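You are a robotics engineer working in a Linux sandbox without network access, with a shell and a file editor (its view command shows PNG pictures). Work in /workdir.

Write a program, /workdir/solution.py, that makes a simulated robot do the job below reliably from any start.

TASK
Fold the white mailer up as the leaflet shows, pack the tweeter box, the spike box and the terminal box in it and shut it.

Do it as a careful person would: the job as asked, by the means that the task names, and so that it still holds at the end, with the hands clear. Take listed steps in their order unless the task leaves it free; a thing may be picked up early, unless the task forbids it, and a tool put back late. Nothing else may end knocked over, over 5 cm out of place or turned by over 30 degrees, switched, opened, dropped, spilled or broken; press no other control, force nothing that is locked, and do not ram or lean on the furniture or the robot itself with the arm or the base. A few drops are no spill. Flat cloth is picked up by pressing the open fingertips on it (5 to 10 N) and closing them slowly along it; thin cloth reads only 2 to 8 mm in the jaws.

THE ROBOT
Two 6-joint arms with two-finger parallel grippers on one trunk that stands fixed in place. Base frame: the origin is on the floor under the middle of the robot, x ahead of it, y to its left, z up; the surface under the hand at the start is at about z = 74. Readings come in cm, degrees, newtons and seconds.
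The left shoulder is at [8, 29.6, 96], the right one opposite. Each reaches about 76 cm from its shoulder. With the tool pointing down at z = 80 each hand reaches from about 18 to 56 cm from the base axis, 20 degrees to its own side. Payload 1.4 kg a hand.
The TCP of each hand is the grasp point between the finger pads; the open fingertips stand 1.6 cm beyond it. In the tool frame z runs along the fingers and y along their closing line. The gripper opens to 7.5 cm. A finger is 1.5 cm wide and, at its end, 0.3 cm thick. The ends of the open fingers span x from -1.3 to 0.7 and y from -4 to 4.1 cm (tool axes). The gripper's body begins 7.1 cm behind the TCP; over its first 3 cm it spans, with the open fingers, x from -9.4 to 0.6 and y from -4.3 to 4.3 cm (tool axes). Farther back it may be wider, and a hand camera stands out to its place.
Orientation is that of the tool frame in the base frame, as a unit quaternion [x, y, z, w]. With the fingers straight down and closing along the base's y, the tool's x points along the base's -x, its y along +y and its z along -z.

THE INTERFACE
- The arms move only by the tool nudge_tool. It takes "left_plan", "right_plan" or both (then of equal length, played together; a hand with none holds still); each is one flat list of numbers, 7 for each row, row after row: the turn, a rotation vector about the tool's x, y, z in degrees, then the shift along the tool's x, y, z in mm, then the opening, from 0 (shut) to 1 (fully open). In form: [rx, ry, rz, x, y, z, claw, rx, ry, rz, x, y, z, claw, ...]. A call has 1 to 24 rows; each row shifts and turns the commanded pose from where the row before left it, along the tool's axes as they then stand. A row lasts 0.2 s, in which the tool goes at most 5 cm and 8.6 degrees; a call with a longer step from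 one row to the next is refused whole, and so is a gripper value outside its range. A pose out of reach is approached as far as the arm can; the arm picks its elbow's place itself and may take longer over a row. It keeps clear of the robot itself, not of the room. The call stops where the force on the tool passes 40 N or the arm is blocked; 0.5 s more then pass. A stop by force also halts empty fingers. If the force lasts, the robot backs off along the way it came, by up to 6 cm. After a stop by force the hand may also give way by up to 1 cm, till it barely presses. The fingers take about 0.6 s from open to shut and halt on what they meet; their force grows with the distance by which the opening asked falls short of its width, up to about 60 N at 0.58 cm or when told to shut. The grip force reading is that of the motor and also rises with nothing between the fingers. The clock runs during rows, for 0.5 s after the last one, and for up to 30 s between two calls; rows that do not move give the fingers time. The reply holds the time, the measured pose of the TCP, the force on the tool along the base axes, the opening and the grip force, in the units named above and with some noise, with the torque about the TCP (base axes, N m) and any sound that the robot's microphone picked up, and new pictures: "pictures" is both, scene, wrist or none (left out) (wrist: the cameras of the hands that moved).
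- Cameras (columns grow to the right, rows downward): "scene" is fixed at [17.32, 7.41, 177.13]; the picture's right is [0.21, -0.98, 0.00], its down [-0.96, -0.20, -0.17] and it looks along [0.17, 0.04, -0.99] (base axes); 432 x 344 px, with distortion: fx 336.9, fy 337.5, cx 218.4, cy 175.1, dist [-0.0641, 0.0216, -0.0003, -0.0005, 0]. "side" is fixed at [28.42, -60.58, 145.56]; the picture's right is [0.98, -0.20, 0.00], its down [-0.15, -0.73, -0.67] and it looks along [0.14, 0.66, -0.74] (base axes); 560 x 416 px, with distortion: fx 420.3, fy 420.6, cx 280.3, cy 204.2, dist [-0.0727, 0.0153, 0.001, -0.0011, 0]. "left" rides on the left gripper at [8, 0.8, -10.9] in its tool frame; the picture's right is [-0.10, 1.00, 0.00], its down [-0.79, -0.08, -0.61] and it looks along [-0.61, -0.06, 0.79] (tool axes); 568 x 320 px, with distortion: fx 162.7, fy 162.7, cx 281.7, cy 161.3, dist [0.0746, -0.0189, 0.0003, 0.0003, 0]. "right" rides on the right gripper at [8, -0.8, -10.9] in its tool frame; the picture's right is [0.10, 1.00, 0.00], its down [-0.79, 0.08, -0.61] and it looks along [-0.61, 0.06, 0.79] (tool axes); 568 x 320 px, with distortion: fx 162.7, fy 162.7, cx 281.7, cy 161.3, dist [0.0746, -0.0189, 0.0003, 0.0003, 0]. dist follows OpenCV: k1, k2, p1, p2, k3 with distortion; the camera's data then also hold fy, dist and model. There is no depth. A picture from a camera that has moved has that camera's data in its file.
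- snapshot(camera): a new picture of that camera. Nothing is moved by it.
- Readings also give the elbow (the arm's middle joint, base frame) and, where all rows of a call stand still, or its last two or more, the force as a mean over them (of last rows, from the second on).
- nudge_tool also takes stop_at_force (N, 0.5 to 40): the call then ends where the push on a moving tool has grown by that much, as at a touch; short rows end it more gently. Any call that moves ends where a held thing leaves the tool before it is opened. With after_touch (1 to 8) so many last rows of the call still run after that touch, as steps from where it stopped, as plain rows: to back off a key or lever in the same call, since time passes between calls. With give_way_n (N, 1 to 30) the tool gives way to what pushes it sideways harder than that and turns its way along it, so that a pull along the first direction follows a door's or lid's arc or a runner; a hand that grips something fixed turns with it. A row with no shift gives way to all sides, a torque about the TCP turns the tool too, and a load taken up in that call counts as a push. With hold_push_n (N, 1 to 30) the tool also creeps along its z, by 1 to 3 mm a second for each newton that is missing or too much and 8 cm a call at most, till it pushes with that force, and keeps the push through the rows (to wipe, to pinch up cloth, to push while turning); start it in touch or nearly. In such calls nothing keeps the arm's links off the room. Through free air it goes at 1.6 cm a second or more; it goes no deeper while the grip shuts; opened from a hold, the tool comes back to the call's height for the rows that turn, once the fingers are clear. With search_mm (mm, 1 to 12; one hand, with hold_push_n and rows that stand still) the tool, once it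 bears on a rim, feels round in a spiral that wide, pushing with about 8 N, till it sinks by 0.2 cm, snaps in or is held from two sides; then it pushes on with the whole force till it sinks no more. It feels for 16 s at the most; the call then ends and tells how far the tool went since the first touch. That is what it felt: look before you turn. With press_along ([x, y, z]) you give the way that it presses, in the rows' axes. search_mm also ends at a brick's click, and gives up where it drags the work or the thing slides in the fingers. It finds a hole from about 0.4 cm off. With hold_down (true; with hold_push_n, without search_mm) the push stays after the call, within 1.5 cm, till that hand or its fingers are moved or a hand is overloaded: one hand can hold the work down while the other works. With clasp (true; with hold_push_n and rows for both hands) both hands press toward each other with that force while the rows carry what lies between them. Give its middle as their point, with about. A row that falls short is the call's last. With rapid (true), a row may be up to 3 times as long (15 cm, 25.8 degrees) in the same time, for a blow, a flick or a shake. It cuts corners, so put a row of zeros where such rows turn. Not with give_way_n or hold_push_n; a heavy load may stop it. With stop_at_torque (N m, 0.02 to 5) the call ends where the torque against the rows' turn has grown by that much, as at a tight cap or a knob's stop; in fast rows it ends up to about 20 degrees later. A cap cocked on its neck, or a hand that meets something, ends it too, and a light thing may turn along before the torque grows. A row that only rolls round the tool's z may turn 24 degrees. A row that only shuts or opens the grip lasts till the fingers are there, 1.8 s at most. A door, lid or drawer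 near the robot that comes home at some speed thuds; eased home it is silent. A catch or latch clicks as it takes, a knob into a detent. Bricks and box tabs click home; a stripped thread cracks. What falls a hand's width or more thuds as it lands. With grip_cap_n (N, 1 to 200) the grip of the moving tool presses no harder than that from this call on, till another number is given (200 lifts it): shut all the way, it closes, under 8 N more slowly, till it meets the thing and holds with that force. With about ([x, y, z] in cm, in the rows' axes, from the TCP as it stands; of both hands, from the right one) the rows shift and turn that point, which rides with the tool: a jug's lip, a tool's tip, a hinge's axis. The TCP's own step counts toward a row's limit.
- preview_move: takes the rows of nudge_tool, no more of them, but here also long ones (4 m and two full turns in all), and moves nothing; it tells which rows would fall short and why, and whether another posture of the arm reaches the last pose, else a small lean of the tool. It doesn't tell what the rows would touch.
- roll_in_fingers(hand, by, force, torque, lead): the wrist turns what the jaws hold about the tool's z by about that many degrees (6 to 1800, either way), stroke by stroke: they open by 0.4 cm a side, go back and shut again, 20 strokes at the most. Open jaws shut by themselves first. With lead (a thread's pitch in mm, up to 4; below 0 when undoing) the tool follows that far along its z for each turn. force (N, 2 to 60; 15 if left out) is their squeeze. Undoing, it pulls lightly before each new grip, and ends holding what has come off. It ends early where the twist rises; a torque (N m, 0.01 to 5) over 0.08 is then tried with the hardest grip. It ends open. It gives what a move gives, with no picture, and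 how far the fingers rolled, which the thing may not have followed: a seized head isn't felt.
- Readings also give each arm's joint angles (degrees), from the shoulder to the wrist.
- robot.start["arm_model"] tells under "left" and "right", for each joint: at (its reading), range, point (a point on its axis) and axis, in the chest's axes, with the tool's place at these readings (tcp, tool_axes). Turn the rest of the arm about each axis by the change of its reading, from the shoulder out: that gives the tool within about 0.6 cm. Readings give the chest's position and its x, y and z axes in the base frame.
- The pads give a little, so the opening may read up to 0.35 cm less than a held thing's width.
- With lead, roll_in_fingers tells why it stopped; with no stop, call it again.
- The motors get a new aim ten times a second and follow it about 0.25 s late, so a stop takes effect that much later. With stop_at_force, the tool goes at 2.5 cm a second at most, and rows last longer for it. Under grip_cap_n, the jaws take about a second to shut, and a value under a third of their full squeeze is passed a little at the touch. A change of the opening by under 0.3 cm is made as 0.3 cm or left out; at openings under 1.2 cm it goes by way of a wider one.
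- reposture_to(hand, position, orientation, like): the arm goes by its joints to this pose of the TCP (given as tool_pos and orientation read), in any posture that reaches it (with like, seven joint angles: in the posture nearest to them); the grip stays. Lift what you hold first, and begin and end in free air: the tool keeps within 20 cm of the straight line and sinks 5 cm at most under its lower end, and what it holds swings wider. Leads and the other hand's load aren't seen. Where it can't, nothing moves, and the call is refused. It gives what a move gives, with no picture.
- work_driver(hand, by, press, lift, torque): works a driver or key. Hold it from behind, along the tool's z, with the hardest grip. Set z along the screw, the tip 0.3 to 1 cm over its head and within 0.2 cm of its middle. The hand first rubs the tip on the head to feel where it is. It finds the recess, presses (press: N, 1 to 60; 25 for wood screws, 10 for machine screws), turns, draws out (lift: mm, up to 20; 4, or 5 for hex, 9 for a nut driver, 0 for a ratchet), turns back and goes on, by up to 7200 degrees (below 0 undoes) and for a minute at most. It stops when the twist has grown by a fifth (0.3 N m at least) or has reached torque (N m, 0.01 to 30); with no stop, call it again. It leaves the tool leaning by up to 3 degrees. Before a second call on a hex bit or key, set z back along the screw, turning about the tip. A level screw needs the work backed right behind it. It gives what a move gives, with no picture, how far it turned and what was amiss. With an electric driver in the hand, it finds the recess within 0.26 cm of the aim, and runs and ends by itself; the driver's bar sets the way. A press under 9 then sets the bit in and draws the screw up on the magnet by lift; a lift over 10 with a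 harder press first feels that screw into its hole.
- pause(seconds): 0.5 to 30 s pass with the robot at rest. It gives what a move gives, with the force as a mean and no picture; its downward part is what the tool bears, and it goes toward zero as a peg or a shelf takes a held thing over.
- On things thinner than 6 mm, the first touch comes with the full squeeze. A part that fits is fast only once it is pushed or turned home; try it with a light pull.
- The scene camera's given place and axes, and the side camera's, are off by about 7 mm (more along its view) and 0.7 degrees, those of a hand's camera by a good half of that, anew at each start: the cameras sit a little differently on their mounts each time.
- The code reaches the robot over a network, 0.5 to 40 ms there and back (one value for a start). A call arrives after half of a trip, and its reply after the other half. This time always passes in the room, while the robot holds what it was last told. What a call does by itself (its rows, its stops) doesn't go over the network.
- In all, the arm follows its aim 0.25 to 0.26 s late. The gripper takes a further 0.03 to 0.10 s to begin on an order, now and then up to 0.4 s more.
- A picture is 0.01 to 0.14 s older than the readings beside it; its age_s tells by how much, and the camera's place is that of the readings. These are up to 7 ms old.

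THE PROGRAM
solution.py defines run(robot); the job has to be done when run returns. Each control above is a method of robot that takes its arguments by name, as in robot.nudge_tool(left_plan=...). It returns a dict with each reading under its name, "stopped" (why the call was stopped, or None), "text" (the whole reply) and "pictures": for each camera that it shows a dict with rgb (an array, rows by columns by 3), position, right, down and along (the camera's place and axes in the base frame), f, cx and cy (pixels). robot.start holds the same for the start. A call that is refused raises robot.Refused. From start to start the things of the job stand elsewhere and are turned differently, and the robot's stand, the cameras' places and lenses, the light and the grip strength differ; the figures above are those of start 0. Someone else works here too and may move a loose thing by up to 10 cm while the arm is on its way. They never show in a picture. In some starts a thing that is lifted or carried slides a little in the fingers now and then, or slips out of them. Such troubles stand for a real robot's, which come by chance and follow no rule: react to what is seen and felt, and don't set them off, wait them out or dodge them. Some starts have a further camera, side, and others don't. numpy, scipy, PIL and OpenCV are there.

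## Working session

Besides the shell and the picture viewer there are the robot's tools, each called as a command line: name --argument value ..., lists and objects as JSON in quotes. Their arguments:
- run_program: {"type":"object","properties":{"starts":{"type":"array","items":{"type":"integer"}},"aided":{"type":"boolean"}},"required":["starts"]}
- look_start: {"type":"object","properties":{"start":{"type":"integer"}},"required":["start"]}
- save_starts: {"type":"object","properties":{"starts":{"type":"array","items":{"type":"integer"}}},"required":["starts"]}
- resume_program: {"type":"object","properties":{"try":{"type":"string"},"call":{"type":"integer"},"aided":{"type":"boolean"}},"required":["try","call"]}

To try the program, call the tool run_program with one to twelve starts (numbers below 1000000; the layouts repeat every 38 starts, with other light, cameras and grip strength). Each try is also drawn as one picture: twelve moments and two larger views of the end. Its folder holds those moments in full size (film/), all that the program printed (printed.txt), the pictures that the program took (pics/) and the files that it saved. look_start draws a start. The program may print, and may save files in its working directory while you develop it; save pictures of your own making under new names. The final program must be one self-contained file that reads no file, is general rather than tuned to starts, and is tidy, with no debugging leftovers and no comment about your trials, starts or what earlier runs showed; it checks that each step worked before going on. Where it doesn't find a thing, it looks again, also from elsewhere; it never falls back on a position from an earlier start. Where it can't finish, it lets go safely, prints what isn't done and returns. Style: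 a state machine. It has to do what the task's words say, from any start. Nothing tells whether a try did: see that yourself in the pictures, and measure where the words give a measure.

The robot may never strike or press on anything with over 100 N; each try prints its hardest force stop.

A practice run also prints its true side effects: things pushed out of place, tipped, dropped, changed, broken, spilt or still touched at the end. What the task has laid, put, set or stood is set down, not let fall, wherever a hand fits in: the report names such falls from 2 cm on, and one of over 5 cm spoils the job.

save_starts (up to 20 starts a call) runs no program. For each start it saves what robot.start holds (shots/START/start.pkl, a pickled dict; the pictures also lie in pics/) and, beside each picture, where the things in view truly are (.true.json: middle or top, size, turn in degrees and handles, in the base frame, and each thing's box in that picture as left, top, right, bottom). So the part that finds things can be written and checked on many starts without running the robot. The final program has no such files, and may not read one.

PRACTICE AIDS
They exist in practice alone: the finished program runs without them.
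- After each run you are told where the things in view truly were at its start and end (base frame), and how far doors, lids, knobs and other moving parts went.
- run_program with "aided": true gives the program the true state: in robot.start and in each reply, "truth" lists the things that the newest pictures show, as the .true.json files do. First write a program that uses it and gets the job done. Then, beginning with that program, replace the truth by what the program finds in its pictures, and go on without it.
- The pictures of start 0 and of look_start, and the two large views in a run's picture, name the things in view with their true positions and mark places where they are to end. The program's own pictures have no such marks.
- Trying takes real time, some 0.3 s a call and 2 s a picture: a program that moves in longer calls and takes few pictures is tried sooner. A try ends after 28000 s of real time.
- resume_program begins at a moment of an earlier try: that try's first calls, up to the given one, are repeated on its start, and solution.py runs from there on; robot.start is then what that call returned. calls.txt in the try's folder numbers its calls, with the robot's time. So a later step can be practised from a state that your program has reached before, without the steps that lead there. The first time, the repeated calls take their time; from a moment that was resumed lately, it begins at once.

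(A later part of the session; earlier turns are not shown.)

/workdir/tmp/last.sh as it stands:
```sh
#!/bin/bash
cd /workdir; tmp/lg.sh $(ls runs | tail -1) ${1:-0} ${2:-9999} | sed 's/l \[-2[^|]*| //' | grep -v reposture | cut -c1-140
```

```bash
cd /workdir; cat src/rig.py; cat exp/harness.py; cat src/mailer.py
```

```text
JAWS = 7.5
TIP = 1.6
OUT_OF_REACH = "the way is out of reach"


class Trouble(Exception):
    """A step that did not work."""


def tip_at(point, R, corner=(0.0, 0.0)):
    """Tool pose that puts a point of the fingers' end (x, y in the tool) at a place."""
    return frame(R, np.asarray(point, float) - R @ [corner[0], corner[1], TIP])


def standing(point, R):
    """Tool pose in which the shut fingers stand on a level surface at a place."""
    return tip_at(point, R, (0.6 if R[2, 0] < -0.02 else -0.8 if R[2, 0] > 0.02 else 0.0,
                             -0.3 * np.clip(R[2, 1] / 0.02, -1, 1)))


def shifted(T, x=0.0, y=0.0, z=0.0):
    return frame(T[:3, :3], T[:3, 3] + [x, y, z])


def leaning(toward, degrees):
    """Direction of fingers that point down and, by so many degrees, toward a level direction."""
    return unit(toward) * math.sin(math.radians(degrees)) - Z * math.cos(math.radians(degrees))


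def row_from(A, B, claw):
    D = inverse(A) @ B
    return [float(v) for v in (*np.degrees(rotvec(D[:3, :3])), *(10 * D[:3, 3]), claw)]


class Arm:
    FRICTION = np.array([0.22, 0.55, 0.33, 0.25, 0.3, 0.25])

    def __init__(self, name, start, chest):
        self.name = name
        self.kin = Kinematics(start["arm_model"][name], chest)
        self.errors = ArmErrors(self.kin)
        self.note(start)
        self.start_anew(False)
        self.claw = min(1.0, self.opening / JAWS)

    def start_anew(self, lost):
        """Takes the reading for the commanded pose; a lost arm knows that pose only roughly."""
        self.aim, self.command, self.lead, self.lost = self.reading, self.reading, np.zeros(6), lost

    def leading(self, T):
        """The command for a next aim, with each joint led by what its friction holds it back; and that lead."""
        q = self.kin.solve(T)[0]
        lead = np.clip(self.lead + 3 * (q - self.kin.solve(self.aim)[0]), -self.FRICTION, self.FRICTION)
        return self.kin.forward(q + lead) @ inverse(self.kin.forward(q)) @ T, lead

    def note(self, reply):
        if self.name + "_tool_pos" in reply:
            self.reading = frame(Rot.from_quat(reply[self.name + "_orientation"]).as_matrix(), reply[self.name + "_tool_pos"])
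            self.force = np.array(reply[self.name + "_force"], float)
            self.opening, self.joints = reply[self.name + "_opening"], reply[self.name + "_joint angles"]

    def margin(self, T):
        return self.kin.solve(T)[1]

    def body_clearance(self, T):
        """How far hand and wrist keep from the robot's plate and from the arm's own foot."""
        centres, radii = (a[:self.kin.HAND + 6] for a in self.kin.spheres(T))
        foot = self.kin.points[0]
        plate = np.maximum(centres[:, 0] - foot[0] - 10.0, centres[:, 2] - foot[2] + 5.0)
        return (np.minimum(plate, np.linalg.norm((centres - foot)[:, :2], axis=1) - 7.0) - radii).min()

    def outward(self, point):
        """The level direction from the arm's foot to a place."""
        return unit((np.asarray(point, float) - self.kin.points[0]) * [1, 1, 0])


class Rig:
    """Moves the arms. Poses are true ones, given in the frame `self.work`; a number in a way sets the opening (cm)."""
    ROWS = 24

    def __init__(self, robot):
        self.robot = robot
        chest = frame(np.array(robot.start["chest axes"], float).T, robot.start["chest position"])
        self.arms = {hand: Arm(hand, robot.start, chest) for hand in HANDS}
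        self.work, self.clicks = np.eye(4), 0

    def call(self, control, **arguments):
        reply = getattr(self.robot, control)(**arguments)
        for arm in self.arms.values():
            arm.note(reply)
        self.clicks += "click" in reply["text"]
        return reply

    def pose(self, hand):
        arm = self.arms[hand]
        return inverse(self.work) @ arm.errors.true(arm.reading)

    def aim(self, hand):
        arm = self.arms[hand]
        return inverse(self.work) @ arm.errors.true(arm.aim)

    def tip(self, hand):
        return apply(self.pose(hand), [0, 0, TIP])

    def lag(self, hand):
        """How far the soft arm stays behind its aim."""
        return self.aim(hand)[:3, 3] - self.pose(hand)[:3, 3]

    def force(self, hand):
        return self.work[:3, :3].T @ self.arms[hand].force

    def as_read(self, hand, T):
        return self.arms[hand].errors.read(self.work @ T)

    def pushing(self, hand, T, force, corner=(0.0, 0.0)):
        """The aim that makes the fingers' end, or another point of the tool, push with a force (N) at T."""
        T = self.work @ T
        aim = self.arms[hand].kin.loaded(T, self.work[:3, :3] @ force, apply(T, [*corner, TIP][:3]))
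        return inverse(self.work) @ aim

    def arms_gap(self, left, right):
        (a, ra), (b, rb) = (self.arms[hand].kin.spheres(self.work @ T) for hand, T in zip(HANDS, (left, right)))
        return (np.linalg.norm(a[:, None] - b, axis=2) - ra[:, None] - rb).min()

    def rows(self, hand, way, step, swing):
        """Cuts a way into rows of aim and claw. A pair of pose and opening changes both together."""
        arm = self.arms[hand]
        T, claw, out = arm.aim, arm.claw, []
        for item in way if isinstance(way, list) else [way]:
            goal, opening = item if isinstance(item, tuple) else (item, None) if np.ndim(item) else (None, item)
            T1 = T if goal is None else arm.kin.eased(self.as_read(hand, goal))
            claw1 = claw if opening is None else min(1.0, max(0.0, opening / JAWS))
            distance, angle = gap(T, T1)
            n = max(1, math.ceil(distance / step), math.ceil(angle / swing))
            late = goal is not None
            out += [(blend(T, T1, k / n), claw + (claw1 - claw) * (k - late) / n) for k in range(1, n + 1)]
            T, claw = T1, claw1
        return out if out[-1][1] == claw else out + [(T, claw)]

    def send(self, plans, options):
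        """One call with as many of the rows as fit in; gives why it ended early, if it did, and how many rows are done."""
        arms, numbers, stages = [self.arms[hand] for hand in plans], {hand: [] for hand in plans}, []
        for k, goals in enumerate(zip(*plans.values())):
            commands = [arm.leading(T) for arm, (T, _) in zip(arms, goals)]
            gaps = [gap(arm.command, C) for arm, (C, _) in zip(arms, commands)]
            n = max(max(1, math.ceil(distance / 4.95), math.ceil(angle / 8.55)) for distance, angle in gaps)
            if stages and len(stages) + n > self.ROWS:
                break
            for left in range(n, 0, -1):
                for arm, (T, claw), (C, lead) in zip(arms, goals, commands):
                    command = blend(arm.command, C, 1 / left)
                    numbers[arm.name] += row_from(arm.command, command, claw)
                    arm.aim, arm.command, arm.lead, arm.claw = blend(arm.aim, T, 1 / left), command, lead, claw
                stages.append((k, [(arm.aim, arm.command, arm.lead, arm.claw) for arm in arms]))
        reply = self.call("nudge_tool", **{hand + "_plan": plan for hand, plan in numbers.items()}, **options)
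        last = re.search(r"(?:stopped in|as the arm can:) row (\d+)", reply["text"])
        k, states = stages[int(last.group(1)) - 1 if last else -1]
        for arm, state in zip(arms, states):
            arm.aim, arm.command, arm.lead, arm.claw = state
        if reply["stopped"]:
            for arm in self.arms.values():
                arm.start_anew(True)
            return reply["stopped"].split(";")[0], k
        short = re.findall(r"(left|right) hand out of reach.*short by ([\d.]+) cm and ([\d.]+)", reply["text"])
        for hand, distance, angle in short:
            self.arms[hand].lost = True
            if float(distance) > 0.8 or float(angle) > 2.5:
                self.arms[hand].start_anew(True)
        return short and OUT_OF_REACH, k + 1

    def play(self, plans, patience=4, **options):
        """Plays rows. Past a few that fall short, where card slides out of the fingers, or after one jolt, it goes on."""
        count, shortfalls = max(len(plan) for plan in plans.values()), 0
        plans = {hand: plan + plan[-1:] * (count - len(plan)) for hand, plan in plans.items()}
        resting = {hand: (arm.aim, arm.claw) for hand, arm in self.arms.items() if hand not in plans}
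        while count:
            why, done = self.send(plans, options)
            count -= done
            plans = {hand: plan[done:] for hand, plan in plans.items()}
            if why == OUT_OF_REACH:
                shortfalls += 1
            elif why:
                patience -= 1 if "held thing left" in why else 3
                plans.update({hand: [row] * count for hand, row in resting.items()})
            if patience < 0 or shortfalls > 5:
                raise Trouble(why)

    def move(self, ways, step=3.0, swing=7.0, **options):
        self.play({hand: self.rows(hand, way, step, swing) for hand, way in ways.items()}, **options)

    def swing_rows(self, hand, goals, opening):
        """Rows through free air that go evenly in the joints from pose to pose."""
        arm = self.arms[hand]
        T, fine = arm.aim, []
        for goal in goals:
            T1 = arm.kin.eased(self.as_read(hand, goal))
            q0, q1 = arm.kin.solve(T)[0], arm.kin.solve(T1)[0]
            rest0, rest1 = inverse(arm.kin.forward(q0)) @ T, inverse(arm.kin.forward(q1)) @ T1
            n = max(2, math.ceil(np.abs(q1 - q0).max() / 1.5))
            for k in range(1, n + 1):
                P = arm.kin.forward(q0 + (q1 - q0) * k / n) @ blend(rest0, rest1, k / n)
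                P[2, 3] = max(P[2, 3], T[2, 3] + (T1[2, 3] - T[2, 3]) * k / n - 0.5)
                fine.append(P)
            T = T1
        poses, last = [], arm.aim
        for P, following in zip(fine, fine[1:]):
            distance, angle = gap(last, following)
            if distance > 4.2 or angle > 7.6:
                poses.append(P)
                last = P
        claw = arm.claw if opening is None else min(1.0, opening / JAWS)
        return [(P, claw) for P in poses + [T]]

    def reachable(self, hand, goals):
        """Asks the robot whether the open hand could travel by way of these poses."""
        if self.arms[hand].claw < 1:
            self.move({hand: [JAWS] * 3})
        poses = [T for T, _ in self.swing_rows(hand, goals, None)]
        poses = [self.arms[hand].command] + poses[::-math.ceil(len(poses) / self.ROWS)][::-1]
        plan = [number for A, B in zip(poses, poses[1:]) for number in row_from(A, B, 1.0)]
        return "fall short" not in self.call("preview_move", **{hand + "_plan": plan})["text"]

    def travel(self, goals, opening=None):
        """Takes the hands through free air by way of the given poses."""
        lost = [self.arms[hand] for hand in goals if self.arms[hand].lost]
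        for arm in lost:
            arm.start_anew(True)
        self.play({hand: self.swing_rows(hand, way if isinstance(way, list) else [way], opening) for hand, way in goals.items()}, 0)
        for arm in lost:
            with suppress(self.robot.Refused):
                arm.lost = bool(self.call("reposture_to", hand=arm.name, position=arm.command[:3, 3].tolist(), like=arm.joints,
                                          orientation=Rot.from_matrix(arm.command[:3, :3]).as_quat().tolist())["stopped"])

    def settle(self, hand, T, tries=2, within=0.1, axes=(1, 1, 1)):
        """Makes up for what the soft arm falls short of a place."""
        for _ in range(tries):
            miss = (T[:3, 3] - self.pose(hand)[:3, 3]) * axes
            if np.linalg.norm(miss) < within:
                break
            self.move({hand: shifted(self.aim(hand), *np.clip(miss, -2.5, 2.5))})


import pickle, os, sys, time, io, glob, traceback
np.set_printoptions(precision=2, suppress=True, linewidth=170)
import builtins
say = builtins.print
def print(*a, file=None, **k):
    if file: return say(*a, file=file)
    with open('out.txt', 'a') as f: say(*a, file=f)
SHORT = lambda n: n[13:].replace(' wall top', ' top').replace('lid wing', 'wing').replace(' wall', '').replace(' flap', '')
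TINY = lambda n: n.replace('left ', 'L').replace('right ', 'R').replace(' ear', 'E').replace('front', 'f').replace('back', 'b') if ' ' in n else n
def truth_pose(T):
    A = [(0, 0)]; B = [T['']['centre'][:2]]
    for n in ('front', 'back', 'left outer', 'right outer'):
        if n in T: A.append(PANELS[n][1]); B.append(T[n]['pivot'][:2])
    A = np.array(A, float); B = np.array(B); a = A - A.mean(0); c = B - B.mean(0)
    th = np.degrees(np.arctan2((a[:, 0] * c[:, 1] - a[:, 1] * c[:, 0]).sum(), (a * c).sum())) if len(A) > 2 else T['']['yaw']
    R = turn(Z, th); return frame(R, np.r_[B.mean(0) - R[:2, :2] @ A.mean(0), 74])
def true_now(job, *cams):
    job.rig.truth = {}
    for c in cams or ('scene',): job.rig.call('snapshot', camera=c)
    T = {SHORT(n): t for n, t in job.rig.truth.items() if n.startswith('white mailer')}
    return job.G @ truth_pose(T), {n: t['now'] for n, t in T.items() if 'now' in t}
def xyz(T): return '(%.1f %.1f %.0f)' % (T[0, 3], T[1, 3], yaw_of(T))
class DevRig(Rig):
    n = 0; t = 0
    def call(s, control, **a):
        r = Rig.call(s, control, **a); s.n += control != 'preview_move' or COUNT_PREVIEWS; s.t = r.get('time_s', s.t)
        if control == 'snapshot':
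            s.pics = getattr(s, 'pics', 0) + 1
            for t in r.get('truth') or (): s.truth[t['name']] = t
        if control == 'nudge_tool':
            for l in r['text'].split('\n'):
                if not re.match(r"(time_s|stops so|chest|(left|right)(_| joints allow))", l) or "click" in l: print('  >>%d' % s.n, re.sub(r'approached as far as the arm can|\(1 is at the shoulder\)|\(the readings are.*|; the commanded.*|stopped in |the force on the tool passed its limit at | hand\b|heard: ', '', l)[:130])
        if control == 'preview_move': return r
        with open('log.txt', 'a') as f:
            print(s.n, '%.1f' % s.t, control, {k: v for k, v in a.items() if not k.endswith('_plan')} or '', *('%s tip %s z %s aim %s F %s g %.1f |' % (h[0], s.tip(h).round(1), np.degrees(np.arcsin(s.pose(h)[:2, 2])).round(0), apply(s.aim(h), [0, 0, TIP]).round(1), s.force(h).round(0), s.arms[h].opening) for h in HANDS if h + '_plan' in a), s.watch() if WATCH and control == 'nudge_tool' else '', file=f)
        return r
    def watch(s):
        T = {}
        for c in WATCH_CAMS:
            s.n += 1
            for t in s.robot.snapshot(camera=c).get('truth') or ():
                if t['name'].startswith('white mailer'): T[SHORT(t['name'])] = t
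        o = ' '.join('%s=%.0f' % (TINY(n), T[n]['now']) if n in T else '?' for n in WATCH)
        if '' in T:
            M = inverse(s.work) @ s.G @ truth_pose(T)
            if gap(M, np.eye(4))[0] > .25 or gap(M, np.eye(4))[1] > 1: o += ' M' + xyz(M)
            if T['']['centre'][2] > 74.4: o += ' up%.1f' % (T['']['centre'][2] - 74.15)
        return o
class Pickler(pickle.Pickler):
    def persistent_id(s, o):
        if o is s.robot: return 'robot'
        if isinstance(o, type) and globals().get(o.__name__) is o and o.__module__ == Job.__module__: return o.__name__
class Unpickler(pickle.Unpickler):
    def persistent_load(s, i): return s.robot if i == 'robot' else globals()[i]
def packed_view(v): return {**v.__dict__, 'rgb': cv2.imencode('.png', (v.rgb - 4).astype(np.uint8))[1]}
class DevJob(Job):
    TRIES = 3; G = None; looks = 0; shown = {}
    def __init__(s, robot):
        Job.__init__(s, robot); s.rig.__class__ = DevRig; s.rig.truth = {}
    def enter(s, name, args):
        for A in s.rig.arms.values(): A.errors.views = []
        with open('ck_%d.pkl' % s.rig.n, 'wb') as f: p = Pickler(f); p.robot = s.rig.robot; p.dump(s)
        s.state = name
        print('#%d %s %s' % (s.rig.n, name, ' '.join(a.split()[0] for a in args if isinstance(a, str))), args[1][0] + ' ' + xyz(args[1][2] @ inverse(args[1][1])) if name == 'park' else '', flush=True)
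        if name in STOP_AT or s.rig.n > LAST_CALL: raise GiveUp('stop')
        Job.enter(s, name, args)
    def survey(s):
        Job.survey(s); t = s.plan.table; print('   table', t.front, t.right, t.left, xyz(s.plan.across), xyz(s.pose), list(s.eyes.fixed))
    def look(s):
        s.rig.truth = {}; old = dict(s.boxes); was = set(s.packed); Job.look(s); o = ''
        for n in GOODS:
            t = s.rig.truth.get(n)
            if t and s.G is not None:
                P = s.G @ level(*t['centre'][:2], t['yaw'])
                if n in s.packed:
                    if n not in was: o += ' %s in %s z%.1f' % (n[:2], xyz(inverse(s.pose) @ P), t['centre'][2] - 74)
                elif n not in s.boxes or gap(P, s.boxes[n])[0] > 1: o += ' %s MISSEEN %s true %s' % (n[:2], xyz(s.boxes[n]) if n in s.boxes else None, xyz(P))
            if n in s.boxes and (n not in old or gap(old[n], s.boxes[n])[0] > 1.2): o += ' %s now %s' % (n[:2], xyz(s.boxes[n]))
        o += ''.join(' %s packed' % n[:2] for n in s.packed - was if n not in s.rig.truth)
        if o: print('  ', o)
    def glance(s, lid, tuck):
        s.rig.truth = {}; seen = []; look = s.eyes.look
        s.eyes.look = lambda *c: seen.extend(look(*c)) or seen
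        try: got = Job.glance(s, lid, tuck)
        finally: del s.eyes.look
        T = {SHORT(n): t for n, t in s.rig.truth.items() if n.startswith('white mailer')}; true = {n: t['now'] for n, t in T.items() if 'now' in t}
        M = s.G @ truth_pose(T) if '' in T else None
        pickle.dump(dict(views=[packed_view(v) for v in seen], pose=s.pose, folds=s.folds, loose=set(), expected={'lid': lid, 'tuck': tuck}, state='glance', M=M, true=true, hand=s.rig.pose('right'), opening=s.rig.arms['right'].opening), open('glance_%03d.pkl' % s.rig.n, 'wb'))
        edge = lambda l, t: apply(lid_frames(l, t)['tuck'], [0, 31.3, 0])[1]
        print('   G %.0f,%.0f:%.1f' % (*got, edge(*got)) + ('/%.0f,%.0f:%.1f' % (true['lid'], true['tuck'], edge(true['lid'], true['tuck'])) if 'lid' in true and 'tuck' in true else ''))
        return got
    def follow_mailer(s, views, loose, wide):
        T = {SHORT(n): t for n, t in s.rig.truth.items() if n.startswith('white mailer')}; M = None
        true = {n: t['now'] for n, t in T.items() if 'now' in t}
        for n in [n for n in true if 'inner' in n]:
            if n[:-5] + 'top' in true: true[n] = (true[n] + true[n[:-5] + 'top']) / 2
            else: del true[n]
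        if '' in T:
            M = truth_pose(T)
            if s.G is None: s.rig.G = s.G = s.pose @ inverse(M)
            M = s.G @ M
        if not wide: pickle.dump(dict(views=[packed_view(v) for v in views], pose=s.pose, folds=s.folds, loose=set(loose), expected=s.expected, state=s.state, M=M, true=true, locked=set(s.locked)), open('look_%03d.pkl' % s.rig.n, 'wb'))
        before = s.pose
        if not Job.follow_mailer(s, views, loose, wide): print('  NOT SEEN', wide); return False
        new = {n: a for n, a in s.folds.items() if abs(a - s.shown.get(n, 0)) > 3.5}; s.shown = {**s.shown, **new}
        o = ' '.join('%s=%.0f' % (TINY(n), a) for n, a in new.items())
        if gap(before, s.pose)[0] > .5 or gap(before, s.pose)[1] > 1.5: o += ' moved ' + (xyz(inverse(before) @ s.pose) if gap(before, s.pose)[1] < 10 else 'to ' + xyz(s.pose))
        if M is not None:
            if gap(M, s.pose)[0] > .45 or gap(M, s.pose)[1] > 1.3: o += ' POSE ERR ' + xyz(inverse(M) @ s.pose)
            o += ''.join(' ERR %s %.0f/%.0f' % (TINY(n), s.folds[n], true[n]) for n in s.loose if n in true and abs(s.folds[n] - true[n]) > 9)
        if o: print('    ', o)
        return True
def run(robot):
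    t0 = time.time()
    if RESUME:
        with open(glob.glob('/workdir/runs/%s/ck_%d.pkl' % RESUME)[0], 'rb') as f: u = Unpickler(f); u.robot = robot; job = u.load()
        job.tries = Counter(); job.rig.G = job.G
        for A in job.rig.arms.values():
            if not hasattr(A, 'lead'): A.command, A.lead, A.lost = A.aim, np.zeros(6), True
        if not hasattr(job, 'expected'):
            job.folds = {n: job.folds[n] for n in FOLDS}; job.expected = {}; job.packed = set(job.packed); job.clicked = set(); job.troubles = job.rig.clicks = 0
            job.loose = {n for n in FOLDS if abs(job.folds[n]) > 3 and not (n.split()[0] in job.locked and 'wing' not in n)}
        PREPARE(job)
    else: job = DevJob(robot)
    try: MAIN(job); print('DONE'); say('DONE')
    except GiveUp as e: print('GIVE UP', e); say('GIVE UP', e)
    print('t=%.0f real %.0f' % (job.rig.t, time.time() - t0))
WATCH = (); WATCH_CAMS = ('scene',); COUNT_PREVIEWS = True; RESUME = None; STOP_AT = (); LAST_CALL = 1200; PREPARE = lambda job: None; MAIN = lambda job: job.run()


CARD = 0.3
SIDES = {"left": -1, "right": 1}
WALLS = {-1: "front", 1: "back"}


def blank_panels():
    """The flat blank, in cm about the middle of its base, y toward the lid: parent, hinge point, way out, outline."""
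    def across(half, y0, y1):
        return [(-half, y0), (half, y0), (half, y1), (-half, y1)]

    tuck = [(8.7, 24.66), (8.7, 29.0), (8.45, 30.05), (7.5, 31.03), (6.4, 31.3)]
    panels = {
        "base": (None, None, None, across(10.33, -5.9, 5.9)),
        "front": ("base", (0, -5.9), -Y, across(9.99, -13.15, -5.9)),
        "back": ("base", (0, 5.9), Y, across(9.99, 5.9, 13.22)),
        "lid": ("back", (0, 13.22), Y, across(9.22, 13.22, 24.66)),
        "tuck": ("lid", (0, 24.66), Y, tuck + [(-x, y) for x, y in tuck[::-1]]),
    }
    ear = [(9.99, 6.15), (15.35, 6.15), (15.35, 11.35), (12.8, 12.8), (9.99, 12.95)]
    right = {
        "front ear": ("front", (9.99, -9.6), [(x, -y) for x, y in ear[::-1]]),
        "back ear": ("back", (9.99, 9.6), ear),
        "outer": ("base", (10.33, 0), [(10.33, -6.02), (17.63, -6.02), (17.63, 6.02), (10.33, 6.02)]),
        "top": ("outer", (17.63, 0), [(17.63, -6.02), (18.31, -5.6), (18.31, 5.6), (17.63, 6.02)]),
        "inner": ("top", (18.31, 0), [(18.31, -5.6), (25.3, -5.3), (25.3, 5.3), (18.31, 5.6)]),
        "wing": ("lid", (9.22, 18.8), [(9.22, 13.5), (10.9, 13.96), (12.2, 14.6), (13.55, 15.8), (15.5, 18.3),
                                      (15.5, 21.7), (9.22, 23.95)]),
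    }
    for side, s in SIDES.items():
        for name, (parent, (px, py), outline) in right.items():
            parent = f"{side} {parent}" if parent in right else parent
            panels[f"{side} {name}"] = (parent, (s * px, py), s * X, [(s * x, y) for x, y in outline[::s]])
    return panels


PANELS = blank_panels()
FOLDS = [name for name in PANELS if not name.endswith(("base", "top"))]
OUTLINES = {name: np.array([(x, y, CARD / 2) for x, y in panel[3]]) for name, panel in PANELS.items()}
CORNERS = np.vstack(list(OUTLINES.values()))
HINGES = {name: [hinge((*point, CARD / 2), np.cross(out, Z), angle) - np.eye(4) for angle in (90, 180)]
          for name, (parent, point, out, _) in PANELS.items() if parent}


def panel_frames(folds):
    """For fold angles (degrees, 0 flat; numbers or arrays), the motion that takes each panel from the flat blank to its place.

    The narrow top of a side wall is taken to be bent as far as its inner part."""
    frames = {"base": np.eye(4)}
    for name, (quarter, half) in HINGES.items():
        angle = np.radians(folds.get(name.replace("top", "inner"), 0.0))[..., None, None]
        frames[name] = frames[PANELS[name][0]] @ (np.eye(4) + np.sin(angle) * (quarter - half / 2) + (1 - np.cos(angle)) * half / 2)
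    return frames


def depth_inside(outline, points):
    """How far points lie inside a convex outline (below 0 outside)."""
    a = outline[:, :2]
    edge = np.roll(a, -1, 0) - a
    inward = np.c_[-edge[:, 1], edge[:, 0]] / np.linalg.norm(edge, axis=1)[:, None]
    return (np.asarray(points)[..., :2] @ inward.T - (a * inward).sum(1)).min(-1)
```

```bash
cd /workdir; cat src/track.py; cat tmp/g1.py; cat tmp/lg.sh; cat o.sh; tmp/last.sh
```

```text
BEARINGS = 12


def line_samples(step=0.7):
    """Points along the cut edges and creases, the way out of the panel at each, the panel's number, and which are creases."""
    found = []
    for number, (name, outline) in enumerate(OUTLINES.items()):
        for a, b in zip(outline, np.roll(outline, -1, 0)):
            n, out = round(np.linalg.norm(b - a) / step), np.cross(unit(b - a), Z)
            for p in np.linspace(a, b, 2 * n + 1)[1::2]:
                beyond = [other for other in PANELS if depth_inside(OUTLINES[other], p + 0.04 * out) > 0]
                if not beyond or beyond[0] == PANELS[name][0]:
                    found.append((p, out, number, bool(beyond)))
    return [np.array(column) for column in zip(*found)]


def panel_map():
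    """The number of the panel at each square millimetre of the flat blank."""
    points = grid(np.arange(-30, 30, 0.1), np.arange(-20, 40, 0.1), 0) + 0.05
    numbers = np.full(points.shape[:2], -1, np.int8)
    for number, outline in enumerate(OUTLINES.values()):
        numbers[depth_inside(outline, points) > -0.03] = number
    return numbers


def carriers(name):
    """The folds that move a panel."""
    return [name.replace("top", "inner")] + carriers(PANELS[name][0]) if name else []


LINES, LINE_OUTS, LINE_OWNERS, CREASED = line_samples()
PANEL_MAP = panel_map()
LID_FRONT = (LINE_OWNERS == list(PANELS).index("tuck")) & CREASED
CARRIED_BY = {fold: np.array([fold in carriers(name) for name in PANELS]) for fold in FOLDS}


def edge_filter(angle, across):
    y, x = np.mgrid[-6:7, -6:7]
    u, v = x * math.cos(angle) + y * math.sin(angle), y * math.cos(angle) - x * math.sin(angle)
    kernel = v * np.exp(-0.5 * (u / 2.5) ** 2 - 0.5 * (v / across) ** 2)
    return (2 * kernel / np.abs(kernel).sum()).astype(np.float32)


class EdgeMap:
    """For each pixel of a view, freed of its lens's distortion, and each bearing: the evidence for an edge there."""

    def __init__(self, view):
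        self.view, self.pose = view, view.pose
        pixels = grid(np.arange(view.size[1]), np.arange(view.size[0]), 0)[..., 1::-1]
        rays = np.dstack([(pixels - view.centre) / view.focal, np.ones(pixels.shape[:2])]) @ view.pose[:3, :3].T
        eye = view.pose[:3, 3]
        points = eye + rays * ((eye[2] - TABLE) / np.maximum(-rays[..., 2:], 0.3))
        seen = cv2.resize(cv2.erode(view.sees(points[2::4, 2::4]).astype(np.uint8), None, borderValue=0), view.size, interpolation=0)
        r, g, b = np.moveaxis(np.log(view.sample(view.project(points)) + 12), -1, 0)
        light, red = (r + g + b) / 3, r - b
        steps = np.array([np.hypot(cv2.filter2D(light, -1, edge_filter(a, 0.8)), 2 * cv2.filter2D(red, -1, edge_filter(a, 1.1)))
                          for a in np.arange(BEARINGS) * math.pi / BEARINGS])
        clutter = cv2.GaussianBlur(steps.min(0), None, 4)
        maps = []
        for step in steps:
            peak = np.maximum(0, step - 0.8 * cv2.GaussianBlur(step, None, 3))
            maps.append(peak / (peak + 0.02 + 2 * clutter))
        self.sharp = np.array([(cv2.GaussianBlur(m, None, 0.8) - 0.2) * seen for m in maps])
        self.soft = np.array([(cv2.GaussianBlur(cv2.dilate(m, None), None, 1.5) - 0.3) * seen for m in maps])

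    def pixels(self, points):
        p = (points - self.pose[:3, 3]) @ self.pose[:3, :3]
        return p[..., :2] / np.maximum(p[..., 2:], 1.0) * self.view.focal + self.view.centre

    def lines(self, frames, chosen):
        """For sets of panel frames: where the chosen line samples are in space, their bearing and their weight here."""
        F = frames[:, LINE_OWNERS[chosen]]
        R, normal = F[..., :3, :3], F[..., :3, 2]
        points, out = np.einsum("npij,pj->npi", R, LINES[chosen]) + F[..., :3, 3], np.einsum("npij,pj->npi", R, LINE_OUTS[chosen])
        eye = self.pose[:3, 3]
        local = (points[:, None] - frames[:, :, None, :3, 3]) @ frames[..., :3, :3]
        e = (eye - frames[:, :, None, :3, 3]) @ frames[..., :3, :3]
        back = (CARD / 2 - local[..., 2]) / (e[..., 2] - local[..., 2] + 1e-6)
        cells = np.clip((local[..., :2] + back[..., None] * (e - local)[..., :2] + (30, 20)) * 10, 0, 599).astype(int)
        before = back * np.linalg.norm(eye - points, axis=-1)[:, None]
        hidden = ((before > 0.2) & (back < 1) & (PANEL_MAP[cells[..., 0], cells[..., 1]] == np.arange(len(PANELS))[:, None])).any(1)
        averted = (((eye - points) * out).sum(-1) < 0) | CREASED[chosen]
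        points = points + normal * (np.sign(((eye - points) * normal).sum(-1)) * averted * CARD / 2)[..., None]
        run = self.pixels(points + 0.7 * np.cross(out, normal)) - self.pixels(points)
        bearing = np.round(np.arctan2(run[..., 1], run[..., 0]) * BEARINGS / math.pi).astype(int) % BEARINGS
        return points, bearing, ~hidden * np.minimum(np.linalg.norm(run, axis=-1), 3) * np.where(CREASED[chosen], 0.5, 1)

    def support(self, points, bearing, weight, sharp):
        x, y = np.moveaxis(np.clip(self.pixels(points) + 0.5, 0, self.view.size - 1).astype(int), -1, 0)
        return ((self.sharp if sharp else self.soft)[bearing, y, x] * weight).sum(-1)


class Tracker:
    """Finds the mailer's state (x, y, turn and the fold angles) for which its edges best match the views."""
    SWINGS = {"front": (0, 115, 7), "back": (0, 115, 20), "lid": (-45, 93, 16), "tuck": (-15, 120, 6), "ear": (-75, 150, 5),
              "outer": (0, 93, 12), "inner": (0, 98, 14), "wing": (-45, 150, 6)}
    NEXT = {"back": "lid", "lid": "tuck", "left outer": "left inner", "right outer": "right inner"}

    def __init__(self, views):
        self.maps = [EdgeMap(view) for view in views]
        self.guess = None

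    @staticmethod
    def frames(states):
        poses = np.array([level(*state[:3]) for state in states])
        return np.stack([poses @ F for F in panel_frames(dict(zip(FOLDS, states.T[3:]))).values()], 1)

    def doubt(self, states):
        off = ((states - self.guess) / ([2, 2, 5] + [12] * len(FOLDS))) ** 2
        return 15 * (off / (1 + off)).sum(-1)

    def scores(self, states, sharp, moving=None):
        """Edges speak for a state; card that would lie below the table, or where wood is seen from above, against it."""
        frames, chosen = self.frames(states), CARRIED_BY[moving][LINE_OWNERS] if moving else slice(None)
        owners = LINE_OWNERS[chosen]
        sunk = np.maximum(0, TABLE - 0.2 - carried(frames, owners, LINES[chosen])[..., 2])
        bare = self.maps[0].view.materials(carried(frames, owners, (LINES - LINE_OUTS)[chosen]))[0] * frames[:, owners, 2, 2] ** 2
        return sum(m.support(*m.lines(frames, chosen), sharp) for m in self.maps) - self.doubt(states) - (5 * sunk + 1.5 * bare).sum(1)

    def best(self, states, sharp, moving=None):
        return states[self.scores(np.array(states), sharp, moving).argmax()]

    def shift(self, state, maps, reach, step, turns, sharp):
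        """The best state with the same folds, within a reach (cm) and among the given turns."""
        steps = np.arange(-round(reach / step), round(reach / step) + 1) * step
        shifts, found = grid(steps, steps, 0).reshape(-1, 3), []
        for angle in turns:
            turned = state + angle * np.eye(len(state))[2]
            states = turned + np.pad(shifts, [(0, 0), (0, len(FOLDS))])
            scores = -self.doubt(states)
            for m in maps:
                points, bearing, weight = m.lines(self.frames(turned[None]), slice(None))
                used = np.flatnonzero(weight[0])[::2 - sharp]
                scores += m.support(points[:, used] + shifts[:, None], bearing[:, used], weight[:, used], sharp) * (2 - sharp)
            found.append((scores.max(), states[scores.argmax()]))
        return max(found, key=lambda item: item[0])[1]

    @staticmethod
    def turned(state, name, angles, steady=None):
        """States with a fold at each of the angles; a steady fold beyond it turns the other way."""
        states = np.tile(state, (len(angles), 1))
        states[:, 3 + FOLDS.index(name)] = angles
        if steady:
            states[:, 3 + FOLDS.index(steady)] -= angles - state[3 + FOLDS.index(name)]
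        return states

    @staticmethod
    def is_free(state, name):
        """Whether a fold can swing, or is shut in by others."""
        folds, side = dict(zip(FOLDS, state[3:])), name.split()[0]
        if name in WALLS.values():
            return max(folds["left outer"], folds["right outer"]) < 80
        if name.endswith(("wing", "tuck")):
            return folds["lid"] < 75
        return not name.endswith("ear") or folds[f"{side} outer"] < 80

    def scan(self, state, name):
        """Tries a fold through its whole range."""
        low, high, radius = self.SWINGS[name.split()[-1]]
        states = self.turned(state, name, np.arange(low, high, 25 / radius))
        scores = self.scores(states, False, name)
        peaks = [k for k in np.argsort(-scores) if scores[k] == scores[max(0, k - 2):k + 3].max()]
        return self.best([state, *states[peaks[:3]]], False)

    def polish(self, state, name, sharp):
        low, high, radius = self.SWINGS[name.split()[-1]]
        angles = np.clip(state[3 + FOLDS.index(name)] + np.arange(-3, 4) * (6 if sharp else 14) / radius, low, high)
        states = [self.turned(state, name, angles, steady) for steady in {None, self.NEXT.get(name)}]
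        return self.best(np.vstack(states), sharp, name)

    def seated(self, state):
        """A lid that is nearly shut stands as high as the hands' cameras still see an edge where its front would be."""
        states = self.turned(state, "lid", np.arange(70, 93), "tuck")
        lines = [(m, *m.lines(self.frames(states), LID_FRONT)) for m in self.maps if m.view.camera in HANDS]
        evidence = np.mean([m.support(points, bearing, 1 / LID_FRONT.sum(), True) for m, points, bearing, _ in lines], 0)
        return states[np.argmax(evidence >= 0.55 * evidence.max())] if evidence.max() > 0.1 else state

    def search(self, pose, folds, loose, wide):
        """From a guess, seeks the mailer's place and tries the loose folds in turn."""
        state = self.guess = np.array([*pose[:2, 3], yaw_of(pose), *(folds[name] for name in FOLDS)], float)
        far = self.shift(state, self.maps[:1], 20 if wide else 12, 0.7, np.arange(-180, 180, 2.5) if wide else np.arange(-30, 31, 2.5), False)
        state = self.best([self.shift(start, self.maps, 1, 0.25, range(-3, 4), False) for start in (state, far)], False)
        for name in loose:
            if self.is_free(state, name):
                state = self.polish(self.scan(state, name), name, False)
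            elif name in WALLS.values():
                state = self.polish(state, name, False)
        return self.scores(state[None], False)[0], state, self.guess

    def track(self, pose, folds, expected, loose, wide):
        """After a step that was expected to change some folds: the pose, the folds, and how well their edges are seen."""
        guesses, order = [{**folds, **expected}] + [folds] * bool(expected), [*expected, *(name for name in FOLDS if name in loose)]
        _, state, self.guess = max((self.search(pose, guess, order, wide) for guess in guesses), key=lambda found: found[0])
        for step in (0.1, 0.05):
            state = self.shift(state, self.maps, 3 * step, step, np.arange(-2, 3) * 4 * step, True)
            for name in FOLDS:
                if name in order and self.is_free(state, name):
                    state = self.polish(state, name, True)
        if state[3 + FOLDS.index("lid")] > 72:
            state = self.seated(state)
        lines = [m.lines(self.frames(state[None]), slice(None)) for m in self.maps]
        quality = sum(m.support(*line, False)[0] for m, line in zip(self.maps, lines)) / sum(line[2].sum() for line in lines)
        return level(*state[:3]), dict(zip(FOLDS, state[3:])), quality
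exec(open('/workdir/off.py').read())
for f in sorted(glob.glob('runs/%s*/glance_*.pkl'%sys.argv[1])):
    d=look(f); T=Tracker(d['views'])
    pose,folds,q=T.track(d['pose'],{**d['folds'],**d['expected']},{},('lid','tuck'),False)
    E=inverse(d['M'])@pose if d['M'] is not None else np.eye(4)*np.nan; B=inverse(d['pose'])@pose
    print(f[5:],'moved',B[:2,3],'err',E[:2,3],'%.1f'%yaw_of(E),'lid %.0f/%.0f tuck %.0f/%.0f q %.2f'%(folds['lid'],d['true'].get('lid',0),folds['tuck'],d['true'].get('tuck',0),q))
#!/bin/bash
# lg.sh RUN_DIR_SUFFIX from to
awk -v a=$2 -v b=$3 '$1>=a && $1<=b' /workdir/runs/$1/log.txt | grep -v 'snapshot\|pause' | sed "s/nudge_tool//; s/{'grip_cap_n': 200}//; s/  */ /g; s/\[ /[/g; s/\. / /g; s/\.\]/]/g; s/ |\$//; s/ \]/]/g" | cut -d' ' -f1,3- | sed 's/ tip / /g'
#!/bin/bash
# o.sh [RUN] [full]: out.txt of the newest (or given) run, all starts; routine lines are left out unless full
r=${1:-$(ls /workdir/runs | tail -1 | cut -c1-3)}
for d in /workdir/runs/$r*; do echo "== $(basename $d)"; python3 - $d/out.txt $2 <<'P'
import sys,re
t=open(sys.argv[1]).read()
t=re.sub(r' out of reach,\s*: row [\d, ]+\(row \d+: ',' OOR ',t); t=re.sub(r'the arm |cm and |\.0 degrees\)?|degrees\)?','',t)
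t=re.sub(r' +',' ',t.replace('\n',' '))
if len(sys.argv)<3:
    t=re.sub(r' ERR [LR]inner 1?\d/-?0| >>\d+ row 1[12] \(\w+\): the held thing left the tool| [LR]inner=(9|1[0-3])\b| [LR][fb]E=(-\d+|8[4-9]|9[0-6])\b| [LR]outer=(8[6-9]|9[0-2])| [LR]inner=(8[5-9]|9[0-6])| back=8\d| lid=-(1\d|2[0-3])\b| front=(8[3-9]|9[0-2])','',t)
    t=re.sub(r' >>\d+ click, click',' C',t); t=t.replace("would meet the robot's body; short by",'body').replace('the held thing left the tool','SLIP').replace(" ['scene', 'side']",'').replace('turn_','').replace('raise_','r').replace('stand_','s').replace('roll_side','roll')
    t=re.sub(r' (sp|te|tw) in \((\S+) (\S+) \S+\) z1\.[0-2]',r' \2,\3',t).replace(' right',' R').replace(' left',' L')
print(t)
P
done
581 r [1.3 8.4 25.5] z [-21 13] aim [1.2 8.5 25.6] F [1 -2 -1] g 7.5 | lid=-10 tuck=51 M(0.2 1.0 -1)
584 r [1 8.6 25.3] z [-21 13] aim [1 8.7 25.2] F [2 -2 -2] g 7.5 | lid=-10 tuck=51 M(0.2 1.0 -1)
587 r [1.1 -1.5 12.4] z [-16 -0] aim [1.2 -1.3 11.5] F [-0 1 3] g 6.5 | lid=47 tuck=84 M(0.2 1.0 -1)
590 r [1.2 -1.6 11.5] z [-16 -1] aim [1.3 -1.1 10.5] F [-0 -2 5] g 6.5 | lid=54 tuck=82 M(0.2 1.1 -1)
597 r [1.2 -1.3 11.4] z [-16 -1] aim [1.3 -0.6 10.5] F [1 -4 3] g 5.8 | lid=57 tuck=85 M(0.1 1.3 -1)
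604 r [1.1 -1.2 11.3] z [-16 -1] aim [1.3 -0.4 10.5] F [0 -4 3] g 5.2 | lid=57 tuck=90 M(0.1 1.3 -1)
611 r [1.1 -1.7 9.9] z [-15 6] aim [1.3 -1.1 8.8] F [-1 -1 5] g 4.9 | lid=68 tuck=94 M(0.1 1.3 -1)
614 r [1.1 -2.1 8.4] z [-15 7] aim [2 -2.6 6.9] F [-0 -2 4] g 4.9 | lid=80 tuck=82 M(0.1 1.3 -1)
617 r [1.2 -3.3 8.6] z [-15 -10] aim [1.7 -3.5 7.8] F [1 -3 3] g 7.5 | lid=86 tuck=51 M(0.2 1.5 -1)
620 r [1 -3.4 8.5] z [-15 -10] aim [1.7 -4.1 6.7] F [1 1 10] g 7.5 | lid=87 tuck=46 M(0.2 1.5 -1)
623 r [1.1 -3.6 8.2] z [-15 -10] aim [3.3 -6.3 3.8] F [0 -2 19] g 7.5 | lid=87 tuck=39 M(0.2 1.5 -1)
627 r [1.3 -3.5 17.8] z [-14 -10] aim [1 -3.6 18.2] F [0 -1 -2] g 7.5 | lid=54 tuck=40 M(0.2 1.5 -1)
630 r [29.4 -4 19.2] z [0 10] aim [29.3 -3.9 19.4] F [-0 2 1] g 0.0 | lid=54 tuck=40 M(0.2 1.4 -1)
```

```bash
cd /workdir; tmp/lg.sh 104_start64 580 600 | cut -c1-150; for s in 50 56 57 58 60 61 62 63 66 67 69; do n=$(grep -o '#[0-9]* shut' runs/104_start$s/out.txt | head -1 | tr -dc 0-9); echo "== $s $n"; tmp/lg.sh 104_start$s $n $((n+9)) | grep -v reposture | grep -v 'tip \[2\|25\.[0-9]\] z' | cut -c1-100 | head -6 | tail -5; done; for r in 105 106 107; do echo == $r; tmp/lg.sh ${r}_start64 580 700 | sed 's/l \[-2[^|]*| //' | grep -v reposture | cut -c1-130 | head -9 | tail -7; done
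```

```text
581 r [1.3 8.4 25.6] z [-21 13] aim [1.2 8.5 25.6] F [2 -2 -2] g 7.5 | 
582 r [1.2 8.5 25.2] z [-20 12] aim [1 8.7 25.1] F [1 -2 -1] g 7.5 | 
583 r [1.1 -1.9 12.3] z [-15 -1] aim [1.2 -1.3 11.5] F [-0 0 3] g 6.7 | 
584 r [1.2 -1.7 12] z [-16 -2] aim [1.3 -0.6 10.7] F [1 -4 4] g 6.7 | 
585 r [1.2 -1.5 11.6] z [-16 -2] aim [1.3 -0.2 10.1] F [1 -3 6] g 6.7 | 
586 r [1 -1.4 10.7] z [-16 6] aim [1.3 -1 8.4] F [-1 -2 4] g 6.4 | 
587 l [-28.8 -4.2 19.2] z [0 10] aim [-28.7 -4 19.4] F [-0 -0 0] g 0.0 | r [0.9 -1 10.7] z [-16 7] aim [1.3 -1 8.4] F [-1 0 2] g 6.1 | 
588 l [-28.7 -4.1 19.4] z [0 10] aim [-28.7 -4 19.4] F [-0 -2 -1] g 0.0 | r [1 -1 10.4] z [-16 7] aim [1.3 -1 8.4] F [2 -5 10] g 6.1 | 
589 r [0.9 -1.1 10.2] z [-16 8] aim [1.9 -2.5 6.5] F [2 -4 18] g 6.2 | 
590 r [0.8 -1.3 10.1] z [-16 8] aim [2.6 -3.6 5.4] F [2 -3 19] g 6.2 | 
591 r [0.7 -1.3 10] z [-16 8] aim [3.3 -4.7 4.5] F [2 -3 24] g 6.2 | 
592 r [0.8 -1.5 9.7] z [-16 8] aim [4.1 -5.9 3.6] F [3 -3 25] g 6.2 | 
593 r [0.9 -1.7 9.4] z [-15 7] aim [4.8 -7.1 2.8] F [2 -2 26] g 6.2 | 
594 r [1 -1.8 9.2] z [-15 7] aim [5.6 -8.3 2] F [3 -2 30] g 6.2 | 
595 r [1.1 -2.1 8.5] z [-16 -10] aim [1.7 -2.6 7.4] F [0 -3 4] g 7.5 | 
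596 r [0.8 -2.2 8.5] z [-16 -10] aim [1.7 -3.2 6.2] F [2 0 11] g 7.5 | 
597 r [0.9 -2.4 8.1] z [-15 -10] aim [3.2 -5.4 3.2] F [0 1 21] g 7.5 | 
599 r [1.2 -2.2 17.7] z [-14 -10] aim [0.9 -2.4 18.1] F [2 -3 0] g 7.5 | 
600 r [29.3 -4.8 19.2] z [0 10] aim [29.3 -4.8 19.4] F [-0 2 0] g 0.0 | 
== 50 546
550 r [1 -1 11.5] z [-16 0] aim [1.5 -1.3 10.1] F [-1 0 6] g 6.6 | 
551 r [0.9 -1.2 10.3] z [-17 9] aim [1.5 -2.1 8.4] F [0 -0 2] g 6.3 | 
552 l [-28.9 -3.6 19.4] z [0 10] aim [-28.9 -3.6 19.4] F [-0 2 1] g 0.0 | r [0.9 -1.3 10.2] z [-17 9
553 r [1.1 -2.1 8.5] z [-16 9] aim [2.2 -3.5 6.5] F [1 -2 7] g 6.3 | 
554 r [1.1 -2.6 8.3] z [-16 -8] aim [1.9 -3.7 7.4] F [0 -0 3] g 7.5 | 
== 56 594
598 r [1.1 -1.1 12] z [-16 0] aim [1.4 -1.2 10.4] F [-0 0 5] g 6.7 | 
599 r [1.1 -0.9 11.4] z [-16 0] aim [1.5 -1.3 9.9] F [1 -1 4] g 6.7 | 
600 r [1 -1.1 10] z [-16 9] aim [1.5 -2.1 8.2] F [1 -0 6] g 6.2 | 
601 r [1.1 -1.8 8.6] z [-16 10] aim [2.2 -3.5 6.2] F [-0 -1 9] g 6.2 | 
602 r [1.2 -2.4 8.2] z [-15 -8] aim [1.9 -3.7 7.2] F [-0 -1 3] g 7.5 | 
== 57 541
544 r [1 -1.6 12.2] z [-16 -1] aim [1.2 -1.3 11.5] F [-1 1 2] g 6.8 | 
545 r [1.1 -1.3 11.8] z [-16 -1] aim [1.4 -0.9 10.7] F [-1 -0 4] g 6.7 | 
546 r [1.1 -1.3 11.6] z [-16 -1] aim [1.5 -0.9 10.4] F [-0 -2 4] g 6.7 | 
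547 r [1 -1.3 10.1] z [-16 7] aim [1.5 -1.6 8.7] F [-1 -1 4] g 6.2 | 
548 r [1 -1.9 9] z [-16 8] aim [2.2 -3.1 6.8] F [0 -1 8] g 6.3 | 
== 58 482
485 r [0.9 -1.4 12.4] z [-16 -0] aim [1.2 -1.3 11.5] F [-1 1 2] g 6.5 | 
486 r [1 -1 11.7] z [-16 0] aim [1.5 -1.2 10.6] F [-1 -1 4] g 6.5 | 
487 r [1 -1 11.6] z [-17 1] aim [1.7 -1.4 10.4] F [-1 0 4] g 6.5 | 
488 r [0.9 -1.6 10.4] z [-16 8] aim [1.7 -2.2 8.7] F [-0 -1 2] g 6.2 | 
489 l [-28.7 -3.9 19.4] z [0 10] aim [-28.8 -3.9 19.4] F [0 1 1] g 0.0 | r [1 -1.6 10.3] z [-16 8] a
== 60 531
534 r [0.9 -1.4 12.3] z [-16 -1] aim [1.2 -1.3 11.5] F [-1 1 3] g 6.8 | 
535 r [1 -1 11.7] z [-16 -0] aim [1.5 -1.1 10.6] F [-0 -1 3] g 6.7 | 
536 r [1 -1 11.5] z [-16 0] aim [1.7 -1.3 10.4] F [-2 -0 3] g 6.7 | 
537 r [0.9 -1.4 10.5] z [-17 8] aim [1.7 -2.1 8.7] F [-0 -1 5] g 6.3 | 
538 r [1 -2.4 8.2] z [-16 8] aim [2.3 -3.6 6.7] F [-1 -1 4] g 6.2 | 
== 61 554
557 r [0.9 -1.4 12.5] z [-16 -0] aim [1.2 -1.3 11.5] F [0 -0 2] g 6.8 | 
558 r [1 -1.1 11.7] z [-16 0] aim [1.5 -1.1 10.4] F [-1 -0 5] g 6.7 | 
559 r [1 -1 11.6] z [-16 1] aim [1.6 -1.2 10.2] F [-2 0 3] g 6.7 | 
560 r [0.9 -1.3 10.4] z [-16 8] aim [1.6 -2 8.5] F [0 -0 2] g 6.4 | 
561 l [-29 -5.8 19.4] z [0 10] aim [-29 -5.8 19.4] F [0 0 1] g 0.0 | r [1 -1.3 10.2] z [-16 8] aim [
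== 62 649
652 r [1 -1.4 11.9] z [-16 -1] aim [1.5 -0.9 10.6] F [-0 -1 4] g 6.8 | 
653 r [1 -1.2 11.5] z [-16 -0] aim [1.7 -0.8 10.2] F [-0 -3 3] g 6.8 | 
654 r [1 -1.4 10.2] z [-17 8] aim [1.7 -1.6 8.5] F [-0 -2 6] g 6.2 | 
655 r [1.1 -2.2 8.3] z [-16 7] aim [2.3 -3.1 6.5] F [-0 -2 5] g 6.2 | 
656 r [1.2 -2.6 8.2] z [-15 -9] aim [2 -3.2 7.4] F [0 -2 3] g 7.5 | 
== 63 508
512 r [1.1 -1.2 11.7] z [-16 -0] aim [1.4 -1.1 10.5] F [-1 -1 4] g 6.8 | 
513 r [1 -1.2 10.3] z [-16 8] aim [1.4 -1.9 8.8] F [1 -0 2] g 6.4 | 
514 l [-29 -3.9 19.2] z [0 10] aim [-29 -3.7 19.4] F [0 -1 -0] g 0.0 | r [0.9 -1.3 10.2] z [-16 8] a
515 r [1 -2 8.8] z [-15 9] aim [2 -3.3 6.9] F [1 -1 7] g 6.3 | 
516 r [1.1 -2.5 8.6] z [-15 -9] aim [1.8 -3.5 7.8] F [1 -1 2] g 7.5 | 
== 66 562
565 r [0.9 -1.2 12.4] z [-16 0] aim [1.2 -1.3 11.5] F [0 -1 2] g 6.7 | 
566 r [1.1 -1.2 11.6] z [-16 0] aim [1.5 -1.3 10.5] F [-1 0 4] g 6.7 | 
567 r [1 -1.3 10.3] z [-16 8] aim [1.5 -2 8.8] F [1 -1 4] g 6.5 | 
568 r [1 -2.1 8.8] z [-16 9] aim [2.2 -3.5 6.9] F [-0 -1 6] g 6.2 | 
569 r [1.2 -2.6 8.7] z [-15 -8] aim [1.9 -3.7 7.8] F [0 -1 2] g 7.5 | 
== 67 517
520 r [1 -1.5 12.4] z [-16 -1] aim [1.2 -1.3 11.5] F [-1 1 4] g 6.7 | 
521 r [1.1 -1.3 11.7] z [-16 -0] aim [1.4 -1 10.6] F [1 -2 4] g 6.7 | 
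522 r [1 -1.3 10] z [-16 8] aim [1.4 -1.8 8.9] F [-1 0 5] g 6.2 | 
523 r [1 -1.8 9] z [-15 9] aim [2 -3.3 6.9] F [1 -1 8] g 6.2 | 
524 r [1.1 -2.2 8.4] z [-15 8] aim [2.7 -4.4 5.9] F [-1 -0 8] g 6.2 | 
== 69 544
547 r [1.1 -1.7 12.3] z [-16 -1] aim [1.2 -1.3 11.5] F [-1 1 3] g 6.7 | 
548 r [1.2 -1.4 11.8] z [-16 -1] aim [1.3 -0.8 10.6] F [-1 -3 4] g 6.7 | 
549 r [1.2 -1.2 11.5] z [-15 -1] aim [1.2 -0.7 10.3] F [1 -3 5] g 6.7 | 
550 r [1.2 -1.3 10.1] z [-16 7] aim [1.2 -1.5 8.7] F [-0 -1 7] g 6.3 | 
551 r [1.2 -1.9 8.9] z [-15 8] aim [1.9 -2.9 6.7] F [-1 -1 8] g 6.3 | 
== 105
587 r [22.8 2.2 23.7] z [-9 8] aim [22.9 2.4 23.9] F [0 -3 -1] g 7.5 | ? tuck=51 Lwing=91 Rwing=94 ?
590 r [20 4.3 24.8] z [-12 7] aim [19.9 4.4 25] F [1 -2 -1] g 7.5 | lid=-10 tuck=51 Lwing=91 Rwing=94 ?
593 r [16.6 5.9 25.8] z [-14 6] aim [16.4 6 25.9] F [1 -3 -1] g 7.5 | lid=-10 tuck=51 Lwing=91 Rwing=94 ?
596 r [6.2 8.2 25.6] z [-18 10] aim [6.1 8.4 25.8] F [2 -3 -1] g 7.5 | lid=-10 tuck=51 Lwing=91 Rwing=94 ?
599 r [1.2 8.3 25.6] z [-20 13] aim [1.2 8.5 25.6] F [2 -2 -1] g 7.5 | lid=-10 tuck=51 Lwing=91 Rwing=94 ? M(0.1 0.1 -1)
602 r [1 8.8 25.2] z [-20 13] aim [1.2 8.8 25.2] F [2 -4 -2] g 7.5 | lid=-10 tuck=51 Lwing=91 Rwing=94 ? M(0.1 0.1 -1)
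605 r [1 7.7 22.6] z [-20 10] aim [1.2 7.7 22.4] F [-2 2 2] g 7.5 | lid=-7 tuck=61 Lwing=91 Rwing=94 ?
== 106
== 107
587 r [1 -1.6 12.3] z [-16 -0] aim [1.2 -1.3 11.5] F [0 -1 1] g 6.5 | lid=48 tuck=85 M(0.2 1.0 -1)
590 r [1.2 -1.6 11.7] z [-16 -1] aim [1.5 -1.1 10.7] F [-1 -2 4] g 6.8 | lid=52 tuck=82 M(0.2 1.0 -1)
593 r [1.1 -2.1 9.8] z [-16 6] aim [1.5 -1.8 9] F [-2 -0 4] g 6.1 | lid=68 tuck=81 M(0.2 1.0 -1)
596 r [1.1 -2.7 8] z [-16 7] aim [2.1 -3.2 7] F [-2 -0 3] g 6.1 | lid=82 tuck=57 M(0.2 1.0 -1)
599 r [1.2 -2.9 8.8] z [-16 -10] aim [1.9 -3.5 8] F [1 -1 1] g 7.5 | lid=85 tuck=52 M(0.2 1.1 -1)
602 r [1 -3.1 8.5] z [-16 -10] aim [1.8 -4.1 6.8] F [-1 1 9] g 7.5 | lid=86 tuck=45 M(0.2 1.1 -1)
605 r [1 -3.3 8.2] z [-15 -10] aim [3.4 -6.3 3.9] F [1 -0 18] g 7.5 | lid=87 tuck=40 M(0.2 1.1 -1)
```

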